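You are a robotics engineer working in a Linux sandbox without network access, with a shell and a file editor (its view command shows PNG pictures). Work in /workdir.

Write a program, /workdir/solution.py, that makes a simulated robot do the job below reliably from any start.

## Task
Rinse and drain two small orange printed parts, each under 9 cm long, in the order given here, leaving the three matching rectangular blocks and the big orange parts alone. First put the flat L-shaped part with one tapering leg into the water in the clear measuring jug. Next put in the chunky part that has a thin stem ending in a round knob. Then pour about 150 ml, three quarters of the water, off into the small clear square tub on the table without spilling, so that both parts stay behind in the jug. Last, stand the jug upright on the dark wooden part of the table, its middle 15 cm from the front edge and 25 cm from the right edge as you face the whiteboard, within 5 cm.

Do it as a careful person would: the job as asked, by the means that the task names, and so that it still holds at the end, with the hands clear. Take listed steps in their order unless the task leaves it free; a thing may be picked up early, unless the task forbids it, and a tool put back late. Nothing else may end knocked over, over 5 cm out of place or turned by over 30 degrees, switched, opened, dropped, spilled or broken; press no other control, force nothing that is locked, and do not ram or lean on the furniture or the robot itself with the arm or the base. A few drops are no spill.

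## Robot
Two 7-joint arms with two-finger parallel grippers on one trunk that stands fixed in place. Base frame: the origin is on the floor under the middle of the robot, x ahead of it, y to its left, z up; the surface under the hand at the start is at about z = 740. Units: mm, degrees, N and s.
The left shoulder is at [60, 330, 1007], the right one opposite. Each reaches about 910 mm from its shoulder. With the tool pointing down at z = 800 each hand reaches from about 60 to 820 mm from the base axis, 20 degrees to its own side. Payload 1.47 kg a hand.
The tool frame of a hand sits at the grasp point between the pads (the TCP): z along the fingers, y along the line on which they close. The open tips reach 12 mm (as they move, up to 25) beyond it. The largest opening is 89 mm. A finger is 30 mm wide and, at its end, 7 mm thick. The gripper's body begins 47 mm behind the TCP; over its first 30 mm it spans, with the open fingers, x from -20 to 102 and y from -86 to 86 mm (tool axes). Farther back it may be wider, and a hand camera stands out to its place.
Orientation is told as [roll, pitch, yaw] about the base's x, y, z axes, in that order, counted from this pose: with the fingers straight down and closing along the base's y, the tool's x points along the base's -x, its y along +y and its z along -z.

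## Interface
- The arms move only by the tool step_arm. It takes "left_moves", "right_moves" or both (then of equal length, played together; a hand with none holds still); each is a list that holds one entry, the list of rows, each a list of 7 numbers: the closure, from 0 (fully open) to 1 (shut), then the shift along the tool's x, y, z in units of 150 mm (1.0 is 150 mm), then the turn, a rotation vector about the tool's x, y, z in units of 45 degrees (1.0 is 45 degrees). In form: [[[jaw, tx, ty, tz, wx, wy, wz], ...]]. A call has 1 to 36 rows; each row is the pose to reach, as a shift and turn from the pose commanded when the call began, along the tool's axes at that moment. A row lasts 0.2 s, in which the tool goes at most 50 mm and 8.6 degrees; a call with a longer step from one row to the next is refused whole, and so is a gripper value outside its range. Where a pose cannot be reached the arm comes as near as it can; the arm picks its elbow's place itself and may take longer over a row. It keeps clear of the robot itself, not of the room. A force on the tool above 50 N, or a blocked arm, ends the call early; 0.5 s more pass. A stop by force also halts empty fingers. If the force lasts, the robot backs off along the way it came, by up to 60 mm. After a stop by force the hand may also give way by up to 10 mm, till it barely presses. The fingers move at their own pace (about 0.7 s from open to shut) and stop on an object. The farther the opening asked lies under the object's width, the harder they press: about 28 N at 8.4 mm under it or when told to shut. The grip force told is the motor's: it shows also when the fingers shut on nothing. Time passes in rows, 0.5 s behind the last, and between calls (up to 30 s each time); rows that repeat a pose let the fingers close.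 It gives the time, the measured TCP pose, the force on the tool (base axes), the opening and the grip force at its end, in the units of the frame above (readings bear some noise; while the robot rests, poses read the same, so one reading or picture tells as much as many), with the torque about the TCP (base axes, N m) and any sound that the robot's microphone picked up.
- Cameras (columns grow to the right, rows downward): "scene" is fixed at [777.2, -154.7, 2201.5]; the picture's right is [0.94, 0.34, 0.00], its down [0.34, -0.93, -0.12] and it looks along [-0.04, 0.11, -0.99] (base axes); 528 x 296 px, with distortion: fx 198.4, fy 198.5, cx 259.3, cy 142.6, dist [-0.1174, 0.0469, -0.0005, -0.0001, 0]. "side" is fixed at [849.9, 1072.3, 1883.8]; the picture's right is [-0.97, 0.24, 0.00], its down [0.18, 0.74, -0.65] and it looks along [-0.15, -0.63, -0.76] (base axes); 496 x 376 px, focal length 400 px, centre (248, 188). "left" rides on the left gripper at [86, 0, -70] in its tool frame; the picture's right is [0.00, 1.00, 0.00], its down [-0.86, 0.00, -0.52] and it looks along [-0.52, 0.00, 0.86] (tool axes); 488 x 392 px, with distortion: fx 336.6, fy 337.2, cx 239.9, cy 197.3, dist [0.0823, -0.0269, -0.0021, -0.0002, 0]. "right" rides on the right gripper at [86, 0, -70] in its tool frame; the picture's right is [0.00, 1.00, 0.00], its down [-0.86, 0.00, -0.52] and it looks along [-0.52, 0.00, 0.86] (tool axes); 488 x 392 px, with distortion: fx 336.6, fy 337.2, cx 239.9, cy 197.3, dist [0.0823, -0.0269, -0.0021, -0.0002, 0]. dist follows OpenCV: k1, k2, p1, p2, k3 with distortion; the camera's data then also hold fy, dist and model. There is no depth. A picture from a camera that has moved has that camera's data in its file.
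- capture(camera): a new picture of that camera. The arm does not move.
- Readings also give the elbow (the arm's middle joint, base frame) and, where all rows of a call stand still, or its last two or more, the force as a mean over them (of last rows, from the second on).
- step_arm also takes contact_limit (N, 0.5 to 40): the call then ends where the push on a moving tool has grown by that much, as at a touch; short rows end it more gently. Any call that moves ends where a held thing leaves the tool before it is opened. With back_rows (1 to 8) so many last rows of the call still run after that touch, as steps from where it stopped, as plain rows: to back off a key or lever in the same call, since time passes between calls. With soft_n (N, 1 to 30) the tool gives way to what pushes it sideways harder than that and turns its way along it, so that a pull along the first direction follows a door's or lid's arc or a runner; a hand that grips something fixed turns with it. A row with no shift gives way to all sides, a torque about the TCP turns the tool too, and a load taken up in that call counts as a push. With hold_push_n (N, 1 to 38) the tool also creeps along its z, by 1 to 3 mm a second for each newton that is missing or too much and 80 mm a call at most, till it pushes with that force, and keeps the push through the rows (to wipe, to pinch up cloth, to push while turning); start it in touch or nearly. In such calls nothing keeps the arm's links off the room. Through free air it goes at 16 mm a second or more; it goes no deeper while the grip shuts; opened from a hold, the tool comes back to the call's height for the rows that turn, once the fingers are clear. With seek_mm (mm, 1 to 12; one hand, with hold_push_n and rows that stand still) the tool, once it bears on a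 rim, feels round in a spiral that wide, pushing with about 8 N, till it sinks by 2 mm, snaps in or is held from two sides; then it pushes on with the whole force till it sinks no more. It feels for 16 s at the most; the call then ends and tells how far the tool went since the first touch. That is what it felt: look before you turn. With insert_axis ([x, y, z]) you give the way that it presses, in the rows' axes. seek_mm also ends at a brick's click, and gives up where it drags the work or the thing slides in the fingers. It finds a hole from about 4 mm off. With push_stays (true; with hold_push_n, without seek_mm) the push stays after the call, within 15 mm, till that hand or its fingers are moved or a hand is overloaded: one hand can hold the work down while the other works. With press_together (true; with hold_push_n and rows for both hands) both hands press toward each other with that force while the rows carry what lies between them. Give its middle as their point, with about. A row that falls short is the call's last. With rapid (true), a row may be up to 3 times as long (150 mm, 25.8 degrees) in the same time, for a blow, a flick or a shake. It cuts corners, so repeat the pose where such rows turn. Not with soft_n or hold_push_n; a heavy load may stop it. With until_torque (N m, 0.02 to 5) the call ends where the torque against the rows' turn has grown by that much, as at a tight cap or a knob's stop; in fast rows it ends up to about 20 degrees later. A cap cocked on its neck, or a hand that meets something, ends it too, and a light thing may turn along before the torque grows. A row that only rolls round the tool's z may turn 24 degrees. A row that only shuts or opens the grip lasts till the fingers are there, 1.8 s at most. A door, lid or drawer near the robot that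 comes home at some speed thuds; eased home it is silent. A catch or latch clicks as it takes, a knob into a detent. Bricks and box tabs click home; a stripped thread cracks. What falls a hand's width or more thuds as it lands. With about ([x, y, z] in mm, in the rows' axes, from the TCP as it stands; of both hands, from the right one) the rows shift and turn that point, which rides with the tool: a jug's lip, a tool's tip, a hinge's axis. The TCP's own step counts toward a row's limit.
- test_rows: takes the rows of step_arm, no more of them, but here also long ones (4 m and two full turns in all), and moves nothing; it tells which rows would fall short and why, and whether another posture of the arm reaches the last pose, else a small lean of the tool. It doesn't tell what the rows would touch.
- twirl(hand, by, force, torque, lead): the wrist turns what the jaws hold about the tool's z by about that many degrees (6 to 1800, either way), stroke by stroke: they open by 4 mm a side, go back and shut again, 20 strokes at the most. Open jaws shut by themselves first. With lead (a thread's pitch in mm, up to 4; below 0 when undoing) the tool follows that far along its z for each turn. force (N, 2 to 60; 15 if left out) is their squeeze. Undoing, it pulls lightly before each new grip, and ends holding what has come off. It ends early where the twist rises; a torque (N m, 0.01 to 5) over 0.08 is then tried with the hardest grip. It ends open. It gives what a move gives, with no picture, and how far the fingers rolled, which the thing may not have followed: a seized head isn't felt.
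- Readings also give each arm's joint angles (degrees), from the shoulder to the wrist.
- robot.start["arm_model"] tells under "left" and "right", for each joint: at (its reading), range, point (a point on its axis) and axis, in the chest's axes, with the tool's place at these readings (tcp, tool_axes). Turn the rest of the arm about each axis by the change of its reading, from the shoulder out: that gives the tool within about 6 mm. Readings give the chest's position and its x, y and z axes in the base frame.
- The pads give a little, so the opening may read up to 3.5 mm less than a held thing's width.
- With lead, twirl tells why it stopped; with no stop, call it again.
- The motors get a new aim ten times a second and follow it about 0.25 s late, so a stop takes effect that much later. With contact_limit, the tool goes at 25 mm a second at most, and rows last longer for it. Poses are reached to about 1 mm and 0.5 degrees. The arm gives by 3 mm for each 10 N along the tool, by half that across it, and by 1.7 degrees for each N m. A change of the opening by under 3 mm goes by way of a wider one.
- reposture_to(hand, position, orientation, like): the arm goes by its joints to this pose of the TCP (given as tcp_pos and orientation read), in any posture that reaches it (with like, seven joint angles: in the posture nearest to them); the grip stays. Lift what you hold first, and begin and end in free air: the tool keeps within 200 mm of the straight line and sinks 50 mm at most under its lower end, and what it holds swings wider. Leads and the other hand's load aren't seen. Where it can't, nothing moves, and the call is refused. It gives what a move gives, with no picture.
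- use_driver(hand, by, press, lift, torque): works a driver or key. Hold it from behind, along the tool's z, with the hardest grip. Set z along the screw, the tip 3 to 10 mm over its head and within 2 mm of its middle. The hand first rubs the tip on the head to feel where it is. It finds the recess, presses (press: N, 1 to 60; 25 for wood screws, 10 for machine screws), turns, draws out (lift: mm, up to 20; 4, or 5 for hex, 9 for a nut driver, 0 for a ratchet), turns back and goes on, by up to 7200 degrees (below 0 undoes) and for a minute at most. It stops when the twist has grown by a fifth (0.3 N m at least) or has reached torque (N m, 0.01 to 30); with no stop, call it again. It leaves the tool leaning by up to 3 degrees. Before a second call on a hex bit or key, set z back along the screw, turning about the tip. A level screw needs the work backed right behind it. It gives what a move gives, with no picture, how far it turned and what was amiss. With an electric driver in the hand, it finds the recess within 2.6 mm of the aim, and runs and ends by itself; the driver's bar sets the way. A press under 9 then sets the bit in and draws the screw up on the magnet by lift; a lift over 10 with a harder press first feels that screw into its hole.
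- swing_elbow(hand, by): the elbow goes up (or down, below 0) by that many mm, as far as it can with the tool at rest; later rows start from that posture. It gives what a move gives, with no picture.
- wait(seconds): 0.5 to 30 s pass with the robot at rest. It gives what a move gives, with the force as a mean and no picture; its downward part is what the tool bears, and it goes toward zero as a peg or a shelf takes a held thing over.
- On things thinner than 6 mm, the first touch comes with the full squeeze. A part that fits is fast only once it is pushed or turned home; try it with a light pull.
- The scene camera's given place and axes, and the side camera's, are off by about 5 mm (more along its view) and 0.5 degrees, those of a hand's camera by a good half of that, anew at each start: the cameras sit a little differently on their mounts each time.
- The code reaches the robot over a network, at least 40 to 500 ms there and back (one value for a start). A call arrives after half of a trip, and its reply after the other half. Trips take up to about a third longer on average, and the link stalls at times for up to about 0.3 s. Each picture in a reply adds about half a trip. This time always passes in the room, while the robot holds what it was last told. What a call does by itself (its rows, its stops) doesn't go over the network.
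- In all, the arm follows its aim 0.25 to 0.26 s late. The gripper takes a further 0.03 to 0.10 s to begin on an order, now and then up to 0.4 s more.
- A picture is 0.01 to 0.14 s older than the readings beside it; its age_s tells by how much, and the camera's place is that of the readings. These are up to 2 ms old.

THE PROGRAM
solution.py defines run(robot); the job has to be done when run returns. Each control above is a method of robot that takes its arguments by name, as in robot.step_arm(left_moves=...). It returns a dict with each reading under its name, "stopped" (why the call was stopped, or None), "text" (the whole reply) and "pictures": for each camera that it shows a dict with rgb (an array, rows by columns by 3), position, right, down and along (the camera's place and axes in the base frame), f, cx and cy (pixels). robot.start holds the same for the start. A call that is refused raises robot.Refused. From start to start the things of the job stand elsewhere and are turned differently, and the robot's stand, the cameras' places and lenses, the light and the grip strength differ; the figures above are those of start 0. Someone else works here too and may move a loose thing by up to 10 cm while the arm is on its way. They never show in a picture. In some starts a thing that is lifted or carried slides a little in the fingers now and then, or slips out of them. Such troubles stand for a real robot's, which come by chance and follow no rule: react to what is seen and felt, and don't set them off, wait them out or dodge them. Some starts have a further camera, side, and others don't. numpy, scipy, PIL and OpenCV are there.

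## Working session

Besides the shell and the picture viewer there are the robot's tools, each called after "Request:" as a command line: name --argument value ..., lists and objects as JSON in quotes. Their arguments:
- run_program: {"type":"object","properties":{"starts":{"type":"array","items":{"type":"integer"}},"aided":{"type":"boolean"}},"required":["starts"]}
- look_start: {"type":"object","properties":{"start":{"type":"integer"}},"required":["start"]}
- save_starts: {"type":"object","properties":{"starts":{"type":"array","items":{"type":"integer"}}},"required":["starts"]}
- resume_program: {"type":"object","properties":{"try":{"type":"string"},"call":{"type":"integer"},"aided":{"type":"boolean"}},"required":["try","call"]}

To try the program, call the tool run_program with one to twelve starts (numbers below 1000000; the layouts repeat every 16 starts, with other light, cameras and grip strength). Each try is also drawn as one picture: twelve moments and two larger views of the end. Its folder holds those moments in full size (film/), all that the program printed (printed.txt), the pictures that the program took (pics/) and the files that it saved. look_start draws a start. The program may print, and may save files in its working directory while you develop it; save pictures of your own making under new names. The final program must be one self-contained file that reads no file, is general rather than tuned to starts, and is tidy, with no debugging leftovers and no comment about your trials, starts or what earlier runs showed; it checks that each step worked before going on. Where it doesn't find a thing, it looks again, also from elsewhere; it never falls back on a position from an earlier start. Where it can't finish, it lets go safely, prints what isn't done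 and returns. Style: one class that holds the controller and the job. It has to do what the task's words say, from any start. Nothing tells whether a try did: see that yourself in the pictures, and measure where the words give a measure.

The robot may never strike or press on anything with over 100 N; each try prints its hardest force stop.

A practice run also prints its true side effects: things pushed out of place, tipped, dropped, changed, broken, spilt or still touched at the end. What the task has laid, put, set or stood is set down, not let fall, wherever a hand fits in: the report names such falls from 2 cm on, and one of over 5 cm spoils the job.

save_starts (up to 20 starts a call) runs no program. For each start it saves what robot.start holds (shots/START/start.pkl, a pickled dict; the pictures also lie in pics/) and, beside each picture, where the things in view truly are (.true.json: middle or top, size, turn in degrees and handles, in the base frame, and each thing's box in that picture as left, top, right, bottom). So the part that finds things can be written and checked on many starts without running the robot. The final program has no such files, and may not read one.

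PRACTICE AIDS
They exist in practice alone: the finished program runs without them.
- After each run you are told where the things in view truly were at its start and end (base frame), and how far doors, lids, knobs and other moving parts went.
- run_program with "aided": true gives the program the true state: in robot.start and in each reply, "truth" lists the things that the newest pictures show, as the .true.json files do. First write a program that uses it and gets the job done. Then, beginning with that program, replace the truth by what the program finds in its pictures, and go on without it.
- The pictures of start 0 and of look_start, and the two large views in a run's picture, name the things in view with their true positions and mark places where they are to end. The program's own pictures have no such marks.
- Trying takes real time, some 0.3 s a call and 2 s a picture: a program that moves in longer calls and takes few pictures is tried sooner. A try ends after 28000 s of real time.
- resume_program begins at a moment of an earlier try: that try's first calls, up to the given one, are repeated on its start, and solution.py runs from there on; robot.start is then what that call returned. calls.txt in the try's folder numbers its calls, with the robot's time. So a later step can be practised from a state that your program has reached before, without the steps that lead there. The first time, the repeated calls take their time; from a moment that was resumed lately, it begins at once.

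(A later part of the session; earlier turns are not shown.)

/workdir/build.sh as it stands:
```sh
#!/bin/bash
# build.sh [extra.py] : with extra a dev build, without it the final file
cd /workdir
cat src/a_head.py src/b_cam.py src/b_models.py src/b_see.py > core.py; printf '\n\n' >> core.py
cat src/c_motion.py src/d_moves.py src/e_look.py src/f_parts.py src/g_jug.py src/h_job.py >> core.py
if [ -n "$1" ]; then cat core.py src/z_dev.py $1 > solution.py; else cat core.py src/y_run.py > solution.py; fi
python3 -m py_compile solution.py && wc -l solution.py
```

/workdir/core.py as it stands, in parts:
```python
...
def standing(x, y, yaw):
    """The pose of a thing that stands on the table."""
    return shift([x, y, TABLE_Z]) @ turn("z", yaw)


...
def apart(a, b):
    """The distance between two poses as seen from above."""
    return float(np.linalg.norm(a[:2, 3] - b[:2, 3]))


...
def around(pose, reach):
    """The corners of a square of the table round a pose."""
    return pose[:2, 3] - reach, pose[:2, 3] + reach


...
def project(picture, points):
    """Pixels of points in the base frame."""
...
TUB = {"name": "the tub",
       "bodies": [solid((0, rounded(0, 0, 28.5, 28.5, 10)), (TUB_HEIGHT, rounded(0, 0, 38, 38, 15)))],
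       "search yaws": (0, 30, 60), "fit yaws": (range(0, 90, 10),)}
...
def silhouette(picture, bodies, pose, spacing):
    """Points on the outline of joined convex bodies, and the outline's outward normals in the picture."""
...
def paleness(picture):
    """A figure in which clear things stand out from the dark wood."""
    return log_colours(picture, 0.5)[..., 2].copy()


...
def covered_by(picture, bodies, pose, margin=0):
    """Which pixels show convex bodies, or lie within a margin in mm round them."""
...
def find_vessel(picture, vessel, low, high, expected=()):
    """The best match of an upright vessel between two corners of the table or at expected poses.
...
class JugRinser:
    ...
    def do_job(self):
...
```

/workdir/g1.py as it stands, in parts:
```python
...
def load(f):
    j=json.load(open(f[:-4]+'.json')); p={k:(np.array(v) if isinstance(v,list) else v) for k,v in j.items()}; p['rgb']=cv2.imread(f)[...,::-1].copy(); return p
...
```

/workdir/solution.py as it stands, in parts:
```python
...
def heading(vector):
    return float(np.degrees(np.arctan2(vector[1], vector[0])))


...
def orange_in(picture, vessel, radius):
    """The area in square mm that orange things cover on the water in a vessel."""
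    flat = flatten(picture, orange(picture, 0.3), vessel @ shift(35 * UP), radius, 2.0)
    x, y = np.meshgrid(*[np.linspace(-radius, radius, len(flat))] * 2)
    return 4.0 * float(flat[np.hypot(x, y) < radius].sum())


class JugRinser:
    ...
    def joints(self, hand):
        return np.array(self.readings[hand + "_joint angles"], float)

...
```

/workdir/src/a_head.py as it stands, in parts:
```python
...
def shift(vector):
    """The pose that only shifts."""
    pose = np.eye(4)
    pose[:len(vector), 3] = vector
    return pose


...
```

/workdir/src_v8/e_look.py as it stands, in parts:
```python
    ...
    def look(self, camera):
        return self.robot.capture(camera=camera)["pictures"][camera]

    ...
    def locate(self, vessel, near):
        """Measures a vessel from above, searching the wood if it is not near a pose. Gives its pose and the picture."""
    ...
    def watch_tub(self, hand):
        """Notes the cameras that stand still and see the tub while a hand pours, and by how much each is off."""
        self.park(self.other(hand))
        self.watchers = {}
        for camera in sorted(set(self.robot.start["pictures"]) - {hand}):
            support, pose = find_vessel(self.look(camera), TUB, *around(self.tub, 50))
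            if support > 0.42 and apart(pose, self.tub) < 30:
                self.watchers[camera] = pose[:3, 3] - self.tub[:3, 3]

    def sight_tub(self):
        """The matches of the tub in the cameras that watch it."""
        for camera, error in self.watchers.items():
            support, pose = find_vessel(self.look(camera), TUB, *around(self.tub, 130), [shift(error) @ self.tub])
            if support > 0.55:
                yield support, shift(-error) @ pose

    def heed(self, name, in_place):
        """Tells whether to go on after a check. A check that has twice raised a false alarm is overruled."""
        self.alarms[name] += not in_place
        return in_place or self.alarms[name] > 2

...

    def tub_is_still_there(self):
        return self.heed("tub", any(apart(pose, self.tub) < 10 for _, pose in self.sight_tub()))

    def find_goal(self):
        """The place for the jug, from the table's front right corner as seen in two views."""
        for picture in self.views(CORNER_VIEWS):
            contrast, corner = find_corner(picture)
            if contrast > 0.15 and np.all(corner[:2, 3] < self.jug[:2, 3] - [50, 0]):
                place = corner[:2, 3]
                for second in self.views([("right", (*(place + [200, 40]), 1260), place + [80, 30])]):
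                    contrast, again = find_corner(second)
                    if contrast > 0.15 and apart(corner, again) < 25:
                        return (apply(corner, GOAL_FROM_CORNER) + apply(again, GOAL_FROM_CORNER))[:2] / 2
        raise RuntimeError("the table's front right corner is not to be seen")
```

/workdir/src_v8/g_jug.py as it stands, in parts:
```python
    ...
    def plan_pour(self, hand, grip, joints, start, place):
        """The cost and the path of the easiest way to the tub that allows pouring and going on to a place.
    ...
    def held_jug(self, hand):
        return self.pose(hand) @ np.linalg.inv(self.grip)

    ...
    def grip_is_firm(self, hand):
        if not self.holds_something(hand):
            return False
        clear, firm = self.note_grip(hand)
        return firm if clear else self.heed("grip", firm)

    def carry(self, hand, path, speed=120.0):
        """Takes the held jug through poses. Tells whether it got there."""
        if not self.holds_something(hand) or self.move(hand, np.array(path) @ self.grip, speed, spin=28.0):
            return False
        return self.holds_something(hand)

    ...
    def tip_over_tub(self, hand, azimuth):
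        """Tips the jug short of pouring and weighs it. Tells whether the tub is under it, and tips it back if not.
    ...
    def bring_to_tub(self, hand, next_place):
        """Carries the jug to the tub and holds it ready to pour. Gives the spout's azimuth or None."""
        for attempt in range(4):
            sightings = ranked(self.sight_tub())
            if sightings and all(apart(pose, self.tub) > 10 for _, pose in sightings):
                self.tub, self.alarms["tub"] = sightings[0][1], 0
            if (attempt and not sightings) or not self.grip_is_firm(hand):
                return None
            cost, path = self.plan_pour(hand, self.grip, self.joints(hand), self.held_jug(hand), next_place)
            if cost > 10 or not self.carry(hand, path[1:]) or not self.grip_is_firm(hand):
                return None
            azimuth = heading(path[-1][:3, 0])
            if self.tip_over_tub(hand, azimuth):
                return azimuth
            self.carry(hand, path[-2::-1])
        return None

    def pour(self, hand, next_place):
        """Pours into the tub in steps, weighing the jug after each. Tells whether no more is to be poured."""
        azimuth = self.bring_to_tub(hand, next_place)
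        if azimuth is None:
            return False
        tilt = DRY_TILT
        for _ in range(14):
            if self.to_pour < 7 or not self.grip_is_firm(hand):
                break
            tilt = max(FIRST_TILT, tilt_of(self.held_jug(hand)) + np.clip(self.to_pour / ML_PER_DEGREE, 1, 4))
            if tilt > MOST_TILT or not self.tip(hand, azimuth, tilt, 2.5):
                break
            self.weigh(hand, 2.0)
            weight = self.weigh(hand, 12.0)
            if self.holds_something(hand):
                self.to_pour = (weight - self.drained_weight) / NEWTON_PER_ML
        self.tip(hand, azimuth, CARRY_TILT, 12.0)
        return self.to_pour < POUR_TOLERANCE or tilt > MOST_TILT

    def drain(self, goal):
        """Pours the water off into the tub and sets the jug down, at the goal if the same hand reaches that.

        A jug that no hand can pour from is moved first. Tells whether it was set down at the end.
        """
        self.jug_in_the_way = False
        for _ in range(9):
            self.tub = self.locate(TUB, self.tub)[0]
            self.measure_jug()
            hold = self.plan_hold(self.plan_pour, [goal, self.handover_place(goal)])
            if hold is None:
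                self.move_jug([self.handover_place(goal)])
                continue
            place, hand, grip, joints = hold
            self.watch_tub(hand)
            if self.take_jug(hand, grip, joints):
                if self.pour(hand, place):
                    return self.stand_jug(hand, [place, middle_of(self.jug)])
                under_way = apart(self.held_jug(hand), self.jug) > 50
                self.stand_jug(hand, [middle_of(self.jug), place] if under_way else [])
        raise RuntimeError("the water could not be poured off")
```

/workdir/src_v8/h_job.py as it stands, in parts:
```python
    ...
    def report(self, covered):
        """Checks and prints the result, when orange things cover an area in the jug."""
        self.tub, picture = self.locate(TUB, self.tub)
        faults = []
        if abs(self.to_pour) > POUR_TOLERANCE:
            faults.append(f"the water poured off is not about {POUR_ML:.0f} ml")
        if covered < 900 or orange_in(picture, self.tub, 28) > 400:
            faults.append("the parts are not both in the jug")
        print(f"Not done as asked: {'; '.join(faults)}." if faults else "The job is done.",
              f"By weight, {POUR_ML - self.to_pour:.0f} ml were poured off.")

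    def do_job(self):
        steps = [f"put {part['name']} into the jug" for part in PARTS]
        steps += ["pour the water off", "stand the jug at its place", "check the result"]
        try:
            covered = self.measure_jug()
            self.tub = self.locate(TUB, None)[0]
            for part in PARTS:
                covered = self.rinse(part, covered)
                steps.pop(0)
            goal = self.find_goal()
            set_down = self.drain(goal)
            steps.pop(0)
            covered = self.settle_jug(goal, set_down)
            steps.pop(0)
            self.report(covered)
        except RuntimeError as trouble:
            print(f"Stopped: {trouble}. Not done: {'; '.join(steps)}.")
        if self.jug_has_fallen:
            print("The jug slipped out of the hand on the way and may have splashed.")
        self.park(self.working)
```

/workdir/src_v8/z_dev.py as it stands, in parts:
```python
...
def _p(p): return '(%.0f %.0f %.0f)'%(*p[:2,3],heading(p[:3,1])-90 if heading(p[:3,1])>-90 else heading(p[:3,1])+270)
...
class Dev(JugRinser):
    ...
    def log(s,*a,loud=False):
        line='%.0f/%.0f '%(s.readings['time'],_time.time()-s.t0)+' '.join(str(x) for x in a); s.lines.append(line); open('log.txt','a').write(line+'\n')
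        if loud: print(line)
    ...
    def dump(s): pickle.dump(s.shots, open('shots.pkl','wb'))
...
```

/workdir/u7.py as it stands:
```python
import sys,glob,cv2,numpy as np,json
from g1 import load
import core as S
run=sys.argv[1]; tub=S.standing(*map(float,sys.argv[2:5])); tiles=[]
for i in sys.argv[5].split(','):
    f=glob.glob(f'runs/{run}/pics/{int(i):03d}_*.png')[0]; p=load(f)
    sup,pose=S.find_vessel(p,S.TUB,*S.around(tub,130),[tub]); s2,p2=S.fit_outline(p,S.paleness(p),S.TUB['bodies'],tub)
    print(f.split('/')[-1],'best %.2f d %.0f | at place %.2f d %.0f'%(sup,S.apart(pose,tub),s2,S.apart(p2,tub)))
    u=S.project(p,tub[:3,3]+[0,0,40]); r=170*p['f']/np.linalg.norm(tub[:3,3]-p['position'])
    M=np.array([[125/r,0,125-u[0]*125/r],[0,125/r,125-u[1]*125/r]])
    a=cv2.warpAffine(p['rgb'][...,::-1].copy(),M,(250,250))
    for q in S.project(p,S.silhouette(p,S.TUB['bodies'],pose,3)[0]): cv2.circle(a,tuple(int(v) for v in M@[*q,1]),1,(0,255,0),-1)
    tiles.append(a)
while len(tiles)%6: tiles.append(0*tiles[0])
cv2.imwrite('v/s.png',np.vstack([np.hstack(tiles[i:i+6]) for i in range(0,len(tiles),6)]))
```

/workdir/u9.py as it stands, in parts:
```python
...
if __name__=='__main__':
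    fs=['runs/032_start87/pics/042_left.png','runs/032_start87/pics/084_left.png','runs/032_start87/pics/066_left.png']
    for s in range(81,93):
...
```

View /workdir/v/s.png

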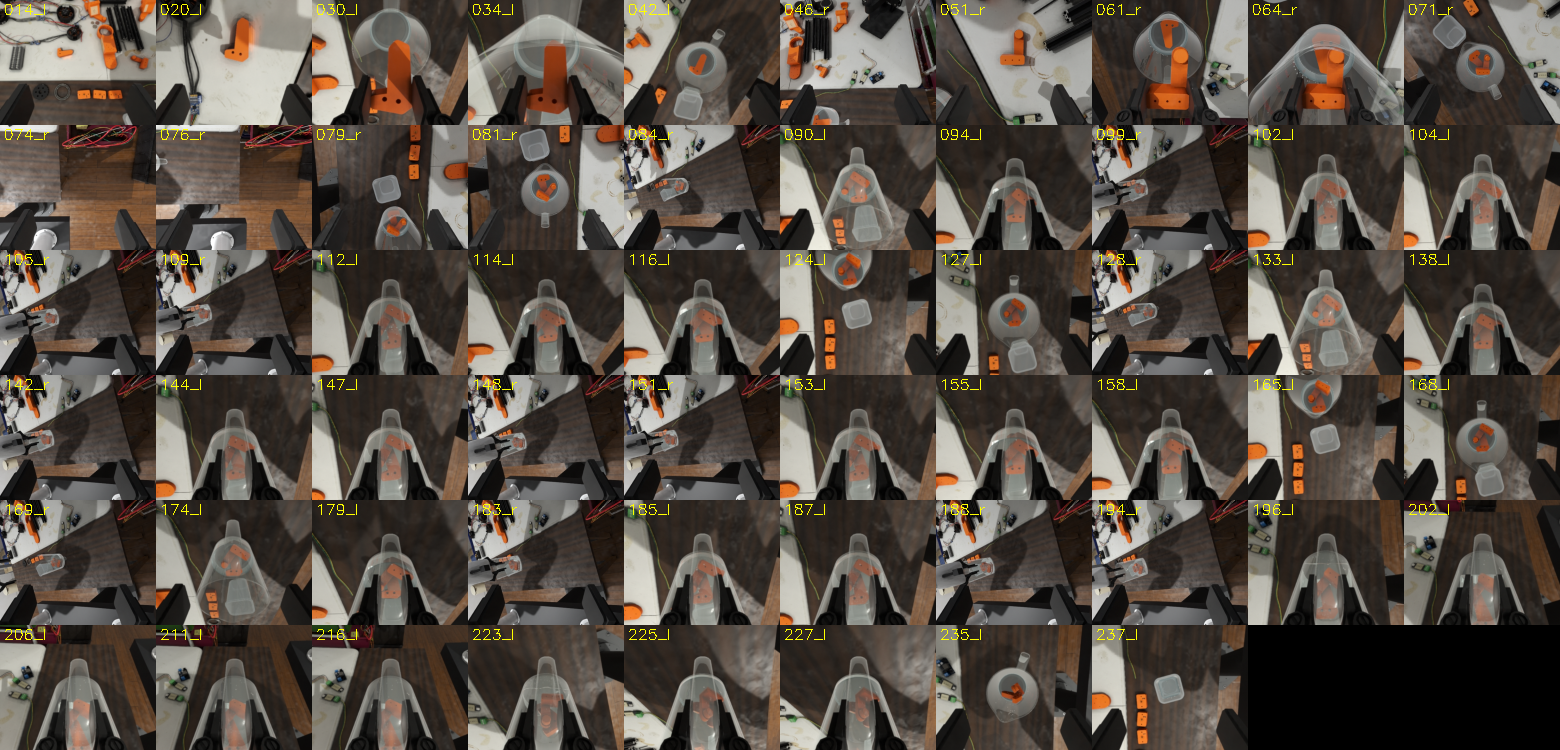

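```bash
cd /workdir && python3 u7.py 035_start87 453 117 -75 84,85,86,99,100,101,105,106,107,109,110,111; for s in 93 94 97 99 101 103; do echo "== $s"; awk '{printf "%s",substr($4,1,1)}' runs/035_start$s/calls.txt; echo; ls runs/035_start$s/pics/*.png | sed 's/.*\/0*//;s/_left.png/l/;s/_right.png/r/;s/_scene.png/S/;s/_side.png/D/' | tr '\n' ' '; echo; done
```

```text
084_right.png best 0.71 d 11 | at place 0.71 d 11
085_scene.png best 0.85 d 9 | at place 0.85 d 9
086_side.png best 0.78 d 12 | at place 0.77 d 13
099_right.png best 0.43 d 70 | at place 0.40 d 8
100_scene.png best 0.51 d 104 | at place 0.47 d 54
101_side.png best 0.52 d 106 | at place 0.32 d 26
105_right.png best 0.47 d 138 | at place 0.29 d 12
106_scene.png best 0.51 d 151 | at place 0.48 d 5
107_side.png best 0.52 d 75 | at place 0.41 d 18
109_right.png best 0.42 d 68 | at place 0.39 d 7
110_scene.png best 0.51 d 103 | at place 0.47 d 56
111_side.png best 0.55 d 104 | at place 0.28 d 24
== 93
rrcscscrcscrscssssssscscssssscsrcsscssssssscsssssssssssscscsscssssssscscssssscscscscscrcccrscssscswsccccssccswcccsswwcswwcswwcswwsscscscsssssscscs
l r S D 4l 6l 9l 11l 14l 18l 29l 32l 39l 43r 48r 58r 75r 77r 81r 91r 94r 100r 103r 105r 107r 109r 112r 113S 114D 117l 122l 126r 127S 128D 129l 132l 133r 138r 139S 140l 146l 151l 156l 163l 165l 167l 175l 177l 
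== 94
rrcrcrcrcscrscsssssssscsscssssssscscssssrcrrcsscssssssscscssssscrcscrcscrcccsscssscswsccccssccswcccsswwcswwcswwsscscscsssssscrcr
l r S D 4l 6l 9l 11l 14l 19l 31l 36l 47l 50l 57l 61r 66r 76r 79r 86r 88r 91r 93r 95r 98r 99S 100D 104l 108l 113r 114S 115D 116l 120l 121r 125r 126S 127l 133l 139l 146l 149l 151l 158l 161l 
== 97
rrcscscrcscrscsssssssscsscssssssscscssssrcrrcssscsssssssssscscrsscssssssscscssssscscscrcscrcccrsscssscswsccccsccswccccsswwcswwcswwcswwsscscscsssssscscr
l r S D 4l 6l 9l 11l 14l 19l 30l 35l 46l 49l 56l 60r 66r 79r 82r 88r 98r 100r 107r 110r 112r 114r 116r 119r 120S 121D 125l 130l 134r 135S 136D 137l 139l 140r 144r 145S 146D 147l 153l 158l 163l 170l 172l 174l 182l 184l 
== 99
rsscscscrcscrsscsssssrscscssssrcsrcrssscsssssssscrsscssssssscscssssscsscscscsccccrscssscswsccccsccswccsswwcswwcswwcswwsscscscsssssscrcr
l r S D 5l 8l 10l 13l 15l 21l 31l 34l 41l 45r 52l 64l 70l 80l 83l 90l 93r 96r 98r 100r 101l 102S 103D 106r 111r 116l 117S 118D 119r 121r 122l 126l 127r 133r 139r 144r 151r 153r 156r 163r 165r 
== 101
rrcrcscscscrscssssssscscssssscrrcrscssssssscscssssscscscrcscscccrscssscswsccccscscscscsssssrcrccccsscssscswscccscccswccsccscsswwcswwcswwcswwsscscscsssssscrrscssscswsscscscsssssscscr
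l r S D 4l 6l 9l 11l 14l 18l 29l 32l 39l 43r 48r 58r 61r 68r 71r 73r 75r 78r 80r 81S 82D 86l 90l 95r 96S 97D 98l 100l 102l 105l 107l 115l 117l 118r 120S 121D 124l 129l 133r 134S 135l 137l 138r 139S 143r 144S 146r 147S 149l 156l 161l 166l 173l 175l 177l 185l 190r 194r 199r 202r 204r 211r 213r 
== 103
rsscrcscscscrsscsssssrscscssssscsrcrscssssssrcrscssssssscscssssscscscscscscccsscssscswsccccscccswcccsswwcswwcswwsscscscsssssscscr
l r S D 5l 8l 10l 13l 15l 21l 31l 34l 42l 46r 51r 61r 66r 76r 79r 86r 88r 90r 93r 95r 98r 99S 100D 103l 108l 113r 114S 115D 116l 118l 119r 120S 124r 125S 126l 132l 138l 145l 148l 150l 157l 160l 
```

View /workdir/v/s.png

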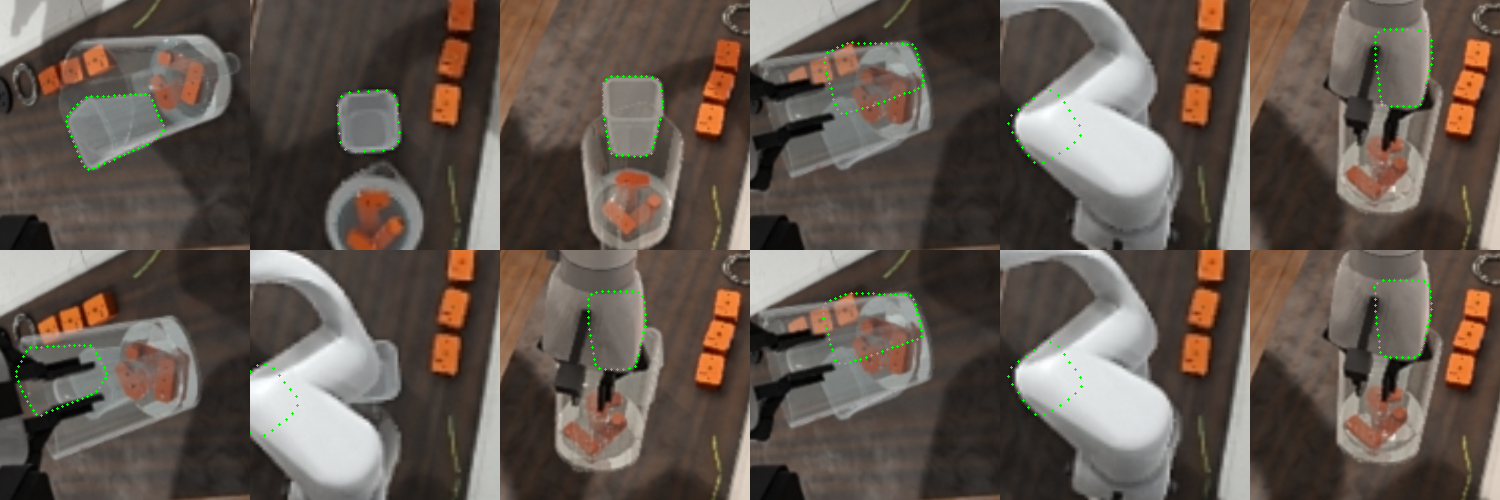

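```bash
cd /workdir && cp -r runs/035_start87 runs/035_start101 runs/035_start93 runs/035_start97 runs/035_start99 runs/035_start103 keep/ && cat > w1.py <<'EOF'
import glob,json,pickle,numpy as np,cv2
from core import *
from g1 import load
from multiprocessing import Pool
cv2.setNumThreads(1)
def truth(s):
    return {t['name']:t for t in json.load(open(f'shots/{s%16}/pics/000_scene.true.json'))['things']}['empty parts tub']
def one(name,p,t):
    tub=standing(*t['centre'][:2],t['yaw']); sup,pose=find_vessel(p,TUB,*around(tub,130),[tub]); return name,sup,apart(pose,tub)
def job(r):
    out=[]
    if r.endswith('pkl'):
        try: S=pickle.load(open(r,'rb'))
        except Exception: return out
        t=None
        for i,s in enumerate(S):
            t=next((x for x in s.get('truth') or [] if x['name']=='empty parts tub'),t)
            if t and s['tag'] in('watch_tub','sight_tub'): out.append(one(f"{r[5:-10]}:{i}{s['cam']}:{s['tag'][0]}",s,t))
        return out
    t=truth(int(r.split('start')[1]))
    for f in sorted(glob.glob(r+'/pics/*.png')):
        p=load(f)
        if '/000_' not in f and (f.endswith('e.png') or (abs(abs(p['position'][1])-560)<12 and abs(p['position'][2]-1230)<12)): out.append(one(r[5:]+':'+f.split('/')[-1][:-4],p,t))
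    return out
if __name__=='__main__':
    runs=sorted(glob.glob('runs/02[489]*/shots.pkl'))+[d[:-5] for d in sorted(glob.glob('runs/03[25]_*/pics'))]
    with Pool(2) as P: R=[x for o in P.map(job,runs,1) for x in o]
    T=np.array([r[1] for r in R if r[2]<28]); print(len(R),'true',np.percentile(T,[5,10,20,30,50,75]).round(2))
    print([(r[0],round(float(r[1]),2),int(r[2])) for r in sorted((r for r in R if r[2]>=28),key=lambda r:-r[1])[:14]])
EOF
time OMP_NUM_THREADS=1 OPENBLAS_NUM_THREADS=1 timeout 550 python3 w1.py; grep -n "tub" src/z_dev.py | head -20
```

```text
468 true [0.49 0.55 0.69 0.76 0.82 0.84]
[('032_start82:097_scene', 0.75, 28), ('032_start82:082_scene', 0.74, 28), ('024_start0:28scene:s', 0.7, 147), ('035_start101:144_scene', 0.61, 91), ('029_start65:33scene:s', 0.61, 96), ('035_start97:145_scene', 0.59, 178), ('028_start61:39right:s', 0.58, 146), ('032_start85:140_scene', 0.57, 58), ('035_start96:112_scene', 0.57, 96), ('032_start85:126_scene', 0.57, 58), ('032_start89:126_right', 0.55, 149), ('035_start87:111_side', 0.55, 104), ('035_start87:170_scene', 0.54, 104), ('032_start85:187_right', 0.54, 175)]
18:            if t['name'] not in('measuring jug','empty parts tub','printed gripper finger','printed pivot arm'): continue
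24:        pic.update(tag=tag or _sys._getframe(1).f_code.co_name, cam=cam, truth=rep.get('truth'), jug=s.jug, tub=s.tub, readings={k:v for k,v in s.readings.items() if k not in('pictures','truth','text','arm_model')})
49:    def tub_is_still_there(s):
50:        r=super().tub_is_still_there(); s.log('tub there',r,loud=not r); return r
51:    def watch_tub(s,hand):
52:        super().watch_tub(hand); s.log('watchers',s.watchers)
real	0m48.080s
user	1m33.021s
sys	0m0.937s
```

```bash
cd /workdir && cat > w2.py <<'EOF'
from w1 import *
tiles=[]
for n in ('024_start0:28','035_start101:144_scene','029_start65:33','035_start97:145_scene','028_start61:39','032_start82:097_scene'):
    r,i=n.split(':')
    if '_' in i: p=load(f'runs/{r}/pics/{i}.png'); t=truth(int(r.split('start')[1]))
    else:
        S=pickle.load(open(f'runs/{r}/shots.pkl','rb')); p=S[int(i)]; t=[x for s in S[:int(i)+1] for x in s.get('truth') or [] if x['name']=='empty parts tub'][-1]
    tub=standing(*t['centre'][:2],t['yaw']); sup,pose=find_vessel(p,TUB,*around(tub,130),[tub])
    u=project(p,tub[:3,3]+[0,0,40]); r=230*p['f']/np.linalg.norm(tub[:3,3]-p['position'])
    M=np.array([[125/r,0,125-u[0]*125/r],[0,125/r,125-u[1]*125/r]])
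    a=cv2.warpAffine(p['rgb'][...,::-1].copy(),M,(250,250))
    for q in project(p,silhouette(p,TUB['bodies'],pose,3)[0]): cv2.circle(a,tuple(int(v) for v in M@[*q,1]),1,(0,255,0),-1)
    tiles.append(a); print(n,round(sup,2),np.median(paleness(p)[covered_by(p,TUB['bodies'],pose)]).round(2))
cv2.imwrite('v/s.png',np.hstack(tiles))
EOF
python3 w2.py
```

```text
024_start0:28 0.7 4.36
035_start101:144_scene 0.61 4.67
029_start65:33 0.61 4.79
035_start97:145_scene 0.59 5.25
028_start61:39 0.58 4.71
032_start82:097_scene 0.75 4.8
```

View /workdir/v/s.png

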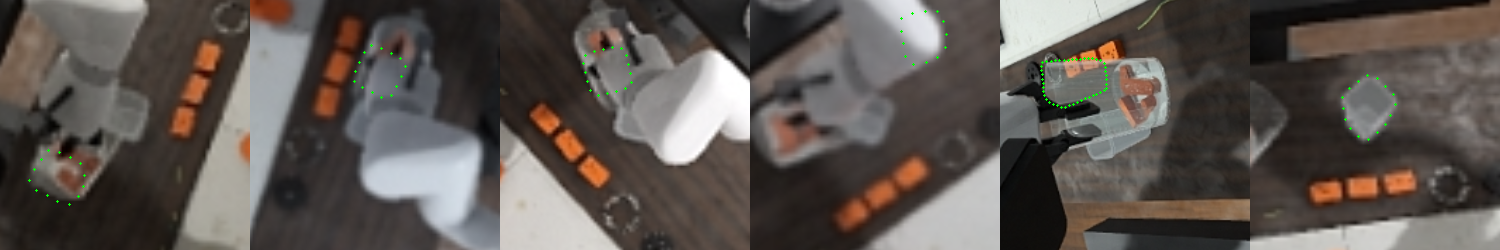

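```bash
cd /workdir && python3 - <<'EOF'
def edit(p,*pairs):
    s=open(p).read()
    for a,b in pairs:
        if isinstance(a,tuple): a=s[s.index(a[0]):s.index(a[1])]
        assert s.count(a)==1,(p,a); s=s.replace(a,b)
    open(p,'w').write(s)
edit('src/e_look.py',
 (('    def sight_tub(','    def heed('),''),
 ('    def watch_tub(','''    def measure_tub(self):
        """Measures the tub anew, which shows whether a doubt was a false alarm. Gives the orange area in it."""
        last, (self.tub, picture) = self.tub, self.locate(TUB, self.tub)
        stayed = last is not None and apart(last, self.tub) < 15
        self.alarms["tub"] = self.alarms["tub"] + self.tub_in_doubt if stayed else 0
        self.tub_in_doubt = False
        return orange_in(picture, self.tub, 28)

    def watch_tub('''),
 (('    def tub_is_still_there(','    def find_goal('),'''    def tub_is_still_there(self):
        """Asks the cameras that watch the tub, from which the arm or the jug may hide it.

        After a false alarm it is enough that none shows it clearly elsewhere. After three that is overruled too.
        """
        in_place = elsewhere = False
        for camera, expected in self.watchers.items():
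            if not in_place:
                support, pose = find_vessel(self.look(camera), TUB, *around(expected, 130), [expected])
                in_place = support > 0.55 and apart(pose, expected) < 10
                elsewhere = elsewhere or (support > 0.68 and apart(pose, expected) > 20)
        self.tub_in_doubt = not in_place and self.alarms["tub"] < (3 if elsewhere else 1)
        return not self.tub_in_doubt

'''),
 ('while a hand pours, and by how much each is off."""','while a hand pours, and where each sees it."""'),
 ('''            if support > 0.42 and apart(pose, self.tub) < 30:
                self.watchers[camera] = pose[:3, 3] - self.tub[:3, 3]''','''            if support > 0.42 and apart(pose, self.tub) < 35:
                self.watchers[camera] = pose'''))
edit('src/g_jug.py',
 (('        for attempt in range(4):\n            sightings','    def pour('),'''        if not (self.grip_is_firm(hand) and self.tub_is_still_there()):
            return None
        cost, path = self.plan_pour(hand, self.grip, self.joints(hand), self.held_jug(hand), next_place)
        if cost > 10 or not self.carry(hand, path[1:]) or not self.grip_is_firm(hand):
            return None
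        azimuth = heading(path[-1][:3, 0])
        if self.tip_over_tub(hand, azimuth):
            return azimuth
        self.carry(hand, path[-2::-1])
        return None

'''),
 ('            self.tub = self.locate(TUB, self.tub)[0]\n','            self.measure_tub()\n'))
edit('src/h_job.py',
 ('        self.tub, picture = self.locate(TUB, self.tub)\n',''),
 ('orange_in(picture, self.tub, 28) > 400','self.measure_tub() > 400'),
 ('            self.tub = self.locate(TUB, None)[0]\n','            self.measure_tub()\n'))
import glob
f=[p for p in glob.glob('src/*.py') if 'self.watchers = {}\n        self.drained' in open(p).read()][0]
edit(f,('        self.watchers = {}\n        self.drained','        self.tub_in_doubt = False\n        self.watchers = {}\n        self.drained'))
EOF
./build.sh; awk 'length>120' solution.py; diff final_033.py solution.py; cat src/z_dev.py; cat ex8.py ex14.py
```

```text
1317 solution.py
577a578
>         self.tub_in_doubt = False
845a847,854
>     def measure_tub(self):
>         """Measures the tub anew, which shows whether a doubt was a false alarm. Gives the orange area in it."""
>         last, (self.tub, picture) = self.tub, self.locate(TUB, self.tub)
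>         stayed = last is not None and apart(last, self.tub) < 15
>         self.alarms["tub"] = self.alarms["tub"] + self.tub_in_doubt if stayed else 0
>         self.tub_in_doubt = False
>         return orange_in(picture, self.tub, 28)
> 
847c856
<         """Notes the cameras that stand still and see the tub while a hand pours, and by how much each is off."""
---
>         """Notes the cameras that stand still and see the tub while a hand pours, and where each sees it."""
852,860c861,862
<             if support > 0.42 and apart(pose, self.tub) < 30:
<                 self.watchers[camera] = pose[:3, 3] - self.tub[:3, 3]
< 
<     def sight_tub(self):
<         """The matches of the tub in the cameras that watch it."""
<         for camera, error in self.watchers.items():
<             support, pose = find_vessel(self.look(camera), TUB, *around(self.tub, 130), [shift(error) @ self.tub])
<             if support > 0.55:
<                 yield support, shift(-error) @ pose
---
>             if support > 0.42 and apart(pose, self.tub) < 35:
>                 self.watchers[camera] = pose
873c875,886
<         return self.heed("tub", any(apart(pose, self.tub) < 10 for _, pose in self.sight_tub()))
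---
>         """Asks the cameras that watch the tub, from which the arm or the jug may hide it.
> 
>         After a false alarm it is enough that none shows it clearly elsewhere. After three that is overruled too.
>         """
>         in_place = elsewhere = False
>         for camera, expected in self.watchers.items():
>             if not in_place:
>                 support, pose = find_vessel(self.look(camera), TUB, *around(expected, 130), [expected])
>                 in_place = support > 0.55 and apart(pose, expected) < 10
>                 elsewhere = elsewhere or (support > 0.68 and apart(pose, expected) > 20)
>         self.tub_in_doubt = not in_place and self.alarms["tub"] < (3 if elsewhere else 1)
>         return not self.tub_in_doubt
1207,1219c1220,1228
<         for attempt in range(4):
<             sightings = ranked(self.sight_tub())
<             if sightings and all(apart(pose, self.tub) > 10 for _, pose in sightings):
<                 self.tub, self.alarms["tub"] = sightings[0][1], 0
<             if (attempt and not sightings) or not self.grip_is_firm(hand):
<                 return None
<             cost, path = self.plan_pour(hand, self.grip, self.joints(hand), self.held_jug(hand), next_place)
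<             if cost > 10 or not self.carry(hand, path[1:]) or not self.grip_is_firm(hand):
<                 return None
<             azimuth = heading(path[-1][:3, 0])
<             if self.tip_over_tub(hand, azimuth):
<                 return azimuth
<             self.carry(hand, path[-2::-1])
---
>         if not (self.grip_is_firm(hand) and self.tub_is_still_there()):
>             return None
>         cost, path = self.plan_pour(hand, self.grip, self.joints(hand), self.held_jug(hand), next_place)
>         if cost > 10 or not self.carry(hand, path[1:]) or not self.grip_is_firm(hand):
>             return None
>         azimuth = heading(path[-1][:3, 0])
>         if self.tip_over_tub(hand, azimuth):
>             return azimuth
>         self.carry(hand, path[-2::-1])
1248c1257
<             self.tub = self.locate(TUB, self.tub)[0]
---
>             self.measure_tub()
1277d1285
<         self.tub, picture = self.locate(TUB, self.tub)
1281c1289
<         if covered < 900 or orange_in(picture, self.tub, 28) > 400:
---
>         if covered < 900 or self.measure_tub() > 400:
1291c1299
<             self.tub = self.locate(TUB, None)[0]
---
>             self.measure_tub()


import pickle, time as _time, sys as _sys, traceback as _tb
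np.set_printoptions(precision=0, suppress=True, linewidth=170)
def _p(p): return '(%.0f %.0f %.0f)'%(*p[:2,3],heading(p[:3,1])-90 if heading(p[:3,1])>-90 else heading(p[:3,1])+270)
_find_grip=find_grip; _last=[0]
def find_grip(*a):
    r=_find_grip(*a); _last[0]=r[0]; return r
class Dev(JugRinser):
    """Logs and records only."""
    def __init__(s, robot):
        super().__init__(robot); s.shots=[]; s.known={}; s.lines=[]; s.t0=_time.time(); s.note(robot.start)
    def log(s,*a,loud=False):
        line='%.0f/%.0f '%(s.readings['time'],_time.time()-s.t0)+' '.join(str(x) for x in a); s.lines.append(line); open('log.txt','a').write(line+'\n')
        if loud: print(line)
    def note(s, rep):
        for t in rep.get('truth') or []:
            if t['name'] not in('measuring jug','empty parts tub','printed gripper finger','printed pivot arm'): continue
            o=s.known.get(t['name'])
            if o and np.linalg.norm(np.subtract(o['centre'],t['centre']))>8 and s.closure['left']<1 and s.closure['right']<1: s.log('TRUTH',t['name'],o['centre'],o.get('yaw'),'->',t['centre'],t.get('yaw'),t.get('tilt'))
            s.known[t['name']]=t
    def look(s, cam, tag=None):
        rep=s.robot.capture(camera=cam); s.note(rep); pic=dict(rep['pictures'][cam])
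        pic.update(tag=tag or _sys._getframe(1).f_code.co_name, cam=cam, truth=rep.get('truth'), jug=s.jug, tub=s.tub, readings={k:v for k,v in s.readings.items() if k not in('pictures','truth','text','arm_model')})
        s.shots.append(pic); s.log('look',len(s.shots)-1,cam,pic['tag']); return pic
    def dump(s): pickle.dump(s.shots, open('shots.pkl','wb'))
    def step(s, hand, poses, **o):
        w=s.opening(hand); r=super().step(hand,poses,**o); s.note(s.readings); t=s.readings['text']
        snd=[l for l in t.split('\n') if 'sound' in l or 'hear' in l]
        if r or snd: s.log('STOP',hand,s.pose(hand)[:3,3],s.readings[hand+'_force'],'w',w,s.opening(hand),(r or '')[:110],snd)
        elif len(poses)>1 and s.closure[hand]==1 and abs(w-s.opening(hand))>0.8: s.log('WIDTH',w,s.opening(hand))
        return r
    def move(s, hand, path, *a, **o):
        r=super().move(hand,path,*a,**o)
        if r=='the arm fell short': s.log('SHORT',hand,path[-1][:3,3],s.pose(hand)[:3,3],s.joints(hand),loud=True)
        return r
    def reposture(s,hand,pose,joints):
        r=super().reposture(hand,pose,joints); s.log('reposture',hand,r,s.joints(hand),s.readings['stopped'] or ''); return r
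    def locate(s,v,near):
        r=super().locate(v,near); s.log('locate',v['name'],_p(r[0]),'area %.0f'%orange_in(r[1],r[0],56 if v is JUG else 28)); return r
    def find(s,part,near,doubted):
        r=super().find(part,near,doubted); s.log('find',part['name'],_p(r[2]),'z %.0f like %.2f'%(r[2][2,3],r[1]),loud=near is not None); return r
    def plan_pinch(s,*a):
        r=super().plan_pinch(*a); s.log('pinch plan',r and (r[0],'%.2f'%r[2][0],r[2][1][1][:3,3],'az %.0f lean %.0f w %.0f'%(heading(r[2][1][1][:3,0]),np.degrees(np.arccos(min(1,-r[2][1][1][2,2]))),r[2][2]))); return r
    def pinch(s,hand,*a):
        r=super().pinch(hand,*a); s.log('pinched',r,s.opening(hand),loud=not r); return r
    def release(s,hand,*a):
        s.log('release',s.pose(hand)[:3,3],s.opening(hand),s.readings[hand+'_force'],loud=s.opening(hand)<5 and not a); return super().release(hand,*a)
    def tub_is_still_there(s):
        r=super().tub_is_still_there(); s.log('tub there',r,loud=not r); return r
    def watch_tub(s,hand):
        super().watch_tub(hand); s.log('watchers',s.watchers)
    def jug_is_still_there(s,hand):
        r=super().jug_is_still_there(hand); s.log('still there',r,loud=not r); return r
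    def find_goal(s):
        r=super().find_goal(); s.log('goal',r); return r
    def plan_hold(s,*a):
        t=_time.time(); r=super().plan_hold(*a); s.log('hold',r and (np.array(r[0]),r[1],r[2][:3,3],r[3]),'%.0fs'%(_time.time()-t),loud=r is None); return r
    def take_jug(s,*a):
        r=super().take_jug(*a); s.log('take',r,s.opening(a[0]),loud=not r); s.dump(); return r
    def weigh(s,hand,sec):
        w=s.w=super().weigh(hand,sec); s.log('weigh',sec,'%.2f'%w,'tool',s.pose(hand)[:3,3],s.opening(hand),s.readings[hand+'_moment']); return w
    def note_grip(s,hand):
        r=super().note_grip(hand)
        t=[t for t in (s.shots[-1]['truth'] or []) if t['name']=='measuring jug']; s.shots[-1]['grip']=s.grip; s.shots[-1]['tag']='check_grip'
        s.log('grip',r[1] if r[0] else 'unclear%s'%r[1],'(%.0f %.0f %.0f) slide %.0f support %.2f tilt %.1f'%(s.grip[0,3],s.grip[2,3],np.degrees(np.arctan2(s.grip[0,2],-s.grip[2,2])),slide(s.grip,s.first_grip[0]),_last[0],np.degrees(np.arccos(min(1,s.held_jug(hand)[2,2])))),'true',t and t[0].get('tilt'),loud=not r[1]); return r
    def lower_jug(s,hand,pose):
        r=super().lower_jug(hand,pose); s.log('lowered',r,s.held_jug(hand)[:3,3],loud=not r); return r
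    def tip(s,hand,az,b,rate):
        r=super().tip(hand,az,b,rate); s.log('tip az %.0f -> %.1f'%(az,b),r,s.joints(hand)); return r
    def pour(s,*a):
        r=super().pour(*a); s.log('poured',r,'%.0f ml'%(150-s.to_pour),loud=True); s.dump(); return r
class Dev2(Dev):
    def leave_jug(s,hand):
        s.look(hand,'leave'); t=[t for t in (s.shots[-1]['truth'] or []) if t['name']=='measuring jug']; s.log('leave',t and (t[0]['centre'],t[0].get('tilt'))); super().leave_jug(hand)
    def tip(s,hand,az,b,rate):
        if b==CARRY_TILT: s.look(s.other(hand),'poured'); s.look(hand,'poured')
        return super().tip(hand,az,b,rate)
def run(robot):
    c=Dev2(robot)
    try: c.do_job()
    except Exception as e: c.log(_tb.format_exc()); print('CRASH',repr(e))
    c.dump()
def run(robot):
    c=Dev(robot); c.working='right'; c.jug_in_the_way=False
    try:
        c.jug=standing(425,-265,120); c.tub=standing(421,183,59)
        def tell(): print('seen',_p(c.jug),middle_of(c.jug),'true',c.known['measuring jug']['centre'],c.known['measuring jug']['yaw'],c.shots[-1]['cam'],len(c.shots)-1)
        c.measure_jug(); tell()
        goal=c.find_goal(); print('goal',goal)
        for k in range(3):
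            print('moved',c.move_jug([goal,c.handover_place(goal)])); c.measure_jug(); tell()
    except Exception as e: c.log(_tb.format_exc()); print('CRASH',repr(e))
    c.dump()
```

```bash
cd /workdir && cat > ex15.py <<'EOF'
class Dev2(Dev):
    faked=False
    def fake(s):
        if not s.faked:
            s.faked=True; d=shift([-25,55,0]); s.tub=d@s.tub; s.watchers={k:d@v for k,v in s.watchers.items()}; s.log('belief shifted',loud=True)
    def watch_tub(s,hand):
        super().watch_tub(hand)
        if abs(s.tub[1,3]-66)<15: s.fake()
    def tip_over_tub(s,hand,az):
        if abs(s.tub[1,3]-229)<15: s.fake()
        return super().tip_over_tub(hand,az)
    def measure_tub(s):
        r=super().measure_tub(); s.log('tub',_p(s.tub),s.alarms,loud=True); return r
def run(robot):
    c=Dev2(robot)
    try: c.do_job()
    except Exception as e: c.log(_tb.format_exc()); print('CRASH',repr(e))
    c.dump()
EOF
./build.sh ex15.py
```

```text
1403 solution.py
```

Request:
run_program --starts '[87,88,89]' --aided true

```text
start 87: the program ran to its end; ended at 578 s after 224 calls; force stops 0; side effects: spilled 12 ml or g; parts tub was pushed out of place; something was spilt; picture: runs/036_start87/film.png
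truly, at the start (base frame, mm): printed gripper finger middle [744.0, 389.0, 747.0], turned 132.0 degrees; measuring jug middle [483.0, -25.0, 812.0], turned -90.0 degrees; printed pivot arm middle [695.0, 46.0, 753.0], turned -23.0 degrees; empty parts tub middle [453.0, 117.0, 782.0], turned -75.0 degrees; work table top [762.0, 190.0, 740.0], turned -90.0 degrees
truly, at the end (base frame, mm): printed gripper finger middle [433.0, -151.0, 751.0], turned 7.0 degrees; measuring jug middle [419.0, -169.0, 812.0], turned -97.0 degrees; printed pivot arm middle [406.0, -155.0, 754.0], turned -165.0 degrees; empty parts tub middle [435.0, 252.0, 782.0], turned -42.0 degrees; work table top [762.0, 190.0, 740.0], turned -90.0 degrees; harness wire middle [582.0, -571.0, 772.0]; cycloid disc middle [562.0, 480.0, 744.0], turned -90.0 degrees; harness wire middle [568.0, -576.0, 756.0]; harness wire middle [593.0, -595.0, 772.0]
truly, parts that move: block three brass insert slides from 0 (shut) to 4 (open) mm: 0 at the start, 0 to 0 on the way, 0 at the end; block two brass insert slides from 0 (shut) to 4 (open) mm: 0 at the start, 0 to 0 on the way, 0 at the end; block one brass insert slides from 0 (shut) to 4 (open) mm: 0 at the start, 0 to 0 on the way, 0 at the end; motor six rotor turns from 0 (shut) to 360 (open) degrees: 0 at the start, 0 to 0 on the way, 0 at the end
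17/16 tub (455 116 15) {'jug': 0, 'tub': 0, 'grip': 0}
118/119 pinched False 88.3
122/126 find the chunky part with the knob (705 -27 -19) z 750 like 0.95
190/190 tub (450 116 15) {'jug': 0, 'tub': 0, 'grip': 0}
230/257 tub there False
230/257 poured False 0 ml
256/297 tub (452 116 15) {'jug': 0, 'tub': 1, 'grip': 0}
303/357 take False 88.7
308/361 tub (452 116 15) {'jug': 0, 'tub': 1, 'grip': 0}
346/433 poured False 0 ml
346/433 lowered False [453. -43. 835.]
358/458 tub (433 251 48) {'jug': 0, 'tub': 0, 'grip': 0}
544/1067 poured True 149 ml
574/1137 tub (433 251 48) {'jug': 0, 'tub': 0, 'grip': 0}
The job is done. By weight, 149 ml were poured off.
The jug slipped out of the hand on the way and may have splashed.

start 88: the program ran to its end; ended at 382 s after 158 calls; force stops 0; side effects: none; picture: runs/036_start88/film.png
truly, at the start (base frame, mm): printed gripper finger middle [608.0, 322.0, 747.0], turned 4.0 degrees; measuring jug middle [420.0, -119.0, 812.0], turned 128.0 degrees; printed pivot arm middle [849.0, -128.0, 753.0], turned -90.0 degrees; empty parts tub middle [396.0, 66.0, 782.0], turned -51.0 degrees; work table top [713.0, 90.0, 740.0], turned -90.0 degrees; block two brass insert middle [500.0, 135.0, 757.0], slid to 0.0 (shut 0.0, open 4.0); block three brass insert middle [500.0, 70.0, 757.0], slid to 0.0 (shut 0.0, open 4.0); block one brass insert middle [500.0, 200.0, 757.0], slid to 0.0 (shut 0.0, open 4.0); printed mount block middle [500.0, 135.0, 748.0], turned -95.0 degrees; printed mount block middle [500.0, 70.0, 748.0], turned -87.0 degrees; printed mount block middle [500.0, 200.0, 748.0], turned -86.0 degrees; signal wire middle [544.0, -116.0, 741.0]; signal wire middle [546.0, -114.0, 741.0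]; new ring bearing middle [512.0, 290.0, 743.0], turned -90.0 degrees; bus adapter board middle [611.0, -220.0, 746.0], turned 164.0 degrees
truly, at the end (base frame, mm): printed gripper finger middle [373.0, -260.0, 754.0], turned -48.0 degrees; measuring jug middle [363.0, -268.0, 813.0], turned -75.0 degrees; printed pivot arm middle [339.0, -244.0, 758.0], turned 13.0 degrees; empty parts tub middle [396.0, 66.0, 782.0], turned -51.0 degrees; work table top [713.0, 90.0, 740.0], turned -90.0 degrees; cycloid disc middle [512.0, 380.0, 744.0], turned -90.0 degrees; harness wire middle [532.0, -671.0, 772.0]
truly, parts that move: block two brass insert slides from 0 (shut) to 4 (open) mm: 0 at the start, 0 to 0 on the way, 0 at the end; block three brass insert slides from 0 (shut) to 4 (open) mm: 0 at the start, 0 to 0 on the way, 0 at the end; block one brass insert slides from 0 (shut) to 4 (open) mm: 0 at the start, 0 to 0 on the way, 0 at the end; motor six rotor turns from 0 (shut) to 360 (open) degrees: 0 at the start, 0 to 0 on the way, 0 at the end; iron heat key slides from 0 (shut) to 2 (open) mm: -0 at the start, -0 to -0 on the way, -0 at the end; press carriage slides from 0 (shut) to 32 (open) mm: -0 at the start, -0 to -0 on the way, -0 at the end
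16/16 tub (397 67 38) {'jug': 0, 'tub': 0, 'grip': 0}
45/41 pinched False 88.9
49/47 find the flat L-shaped part (686 331 -2) z 748 like 0.95
167/186 tub (396 65 38) {'jug': 0, 'tub': 0, 'grip': 0}
169/194 belief shifted
195/240 tub there False
195/240 poured False 0 ml
218/278 tub (396 65 39) {'jug': 0, 'tub': 0, 'grip': 0}
353/686 poured True 151 ml
379/791 tub (396 66 39) {'jug': 0, 'tub': 0, 'grip': 0}
The job is done. By weight, 151 ml were poured off.

start 89: the program ran to its end; ended at 433 s after 175 calls; force stops 0; side effects: none; picture: runs/036_start89/film.png
truly, at the start (base frame, mm): printed gripper finger middle [715.0, 346.0, 747.0], turned -152.0 degrees; measuring jug middle [483.0, -75.0, 812.0], turned -90.0 degrees; printed pivot arm middle [690.0, -33.0, 753.0], turned -141.0 degrees; empty parts tub middle [448.0, 229.0, 782.0], turned -80.0 degrees; work table top [762.0, 140.0, 740.0], turned -90.0 degrees
truly, at the end (base frame, mm): printed gripper finger middle [448.0, -209.0, 763.0], turned 96.0 degrees; measuring jug middle [415.0, -223.0, 812.0], turned -149.0 degrees; printed pivot arm middle [425.0, -208.0, 767.0], turned 93.0 degrees; empty parts tub middle [448.0, 229.0, 782.0], turned -80.0 degrees; work table top [762.0, 140.0, 740.0], turned -90.0 degrees; cycloid disc middle [562.0, 430.0, 744.0], turned -90.0 degrees; harness wire middle [582.0, -621.0, 772.0]
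truly, parts that move: block three brass insert slides from 0 (shut) to 4 (open) mm: 0 at the start, 0 to 0 on the way, 0 at the end; block two brass insert slides from 0 (shut) to 4 (open) mm: 0 at the start, 0 to 0 on the way, 0 at the end; block one brass insert slides from 0 (shut) to 4 (open) mm: 0 at the start, 0 to 0 on the way, 0 at the end; motor six rotor turns from 0 (shut) to 360 (open) degrees: 0 at the start, 0 to 0 on the way, 0 at the end
22/21 tub (450 230 10) {'jug': 0, 'tub': 0, 'grip': 0}
49/45 release [727. 337. 828.] 0.0 [-0.7, 0.4, -0.7]
63/58 find the flat L-shaped part (712 341 -154) z 748 like 0.95
180/184 tub (445 227 11) {'jug': 0, 'tub': 0, 'grip': 0}
220/256 belief shifted
220/265 tub there False
225/276 poured False 0 ml
249/315 tub (447 226 10) {'jug': 0, 'tub': 0, 'grip': 0}
400/725 poured True 144 ml
430/777 tub (447 226 10) {'jug': 0, 'tub': 0, 'grip': 0}
The job is done. By weight, 144 ml were poured off.
```

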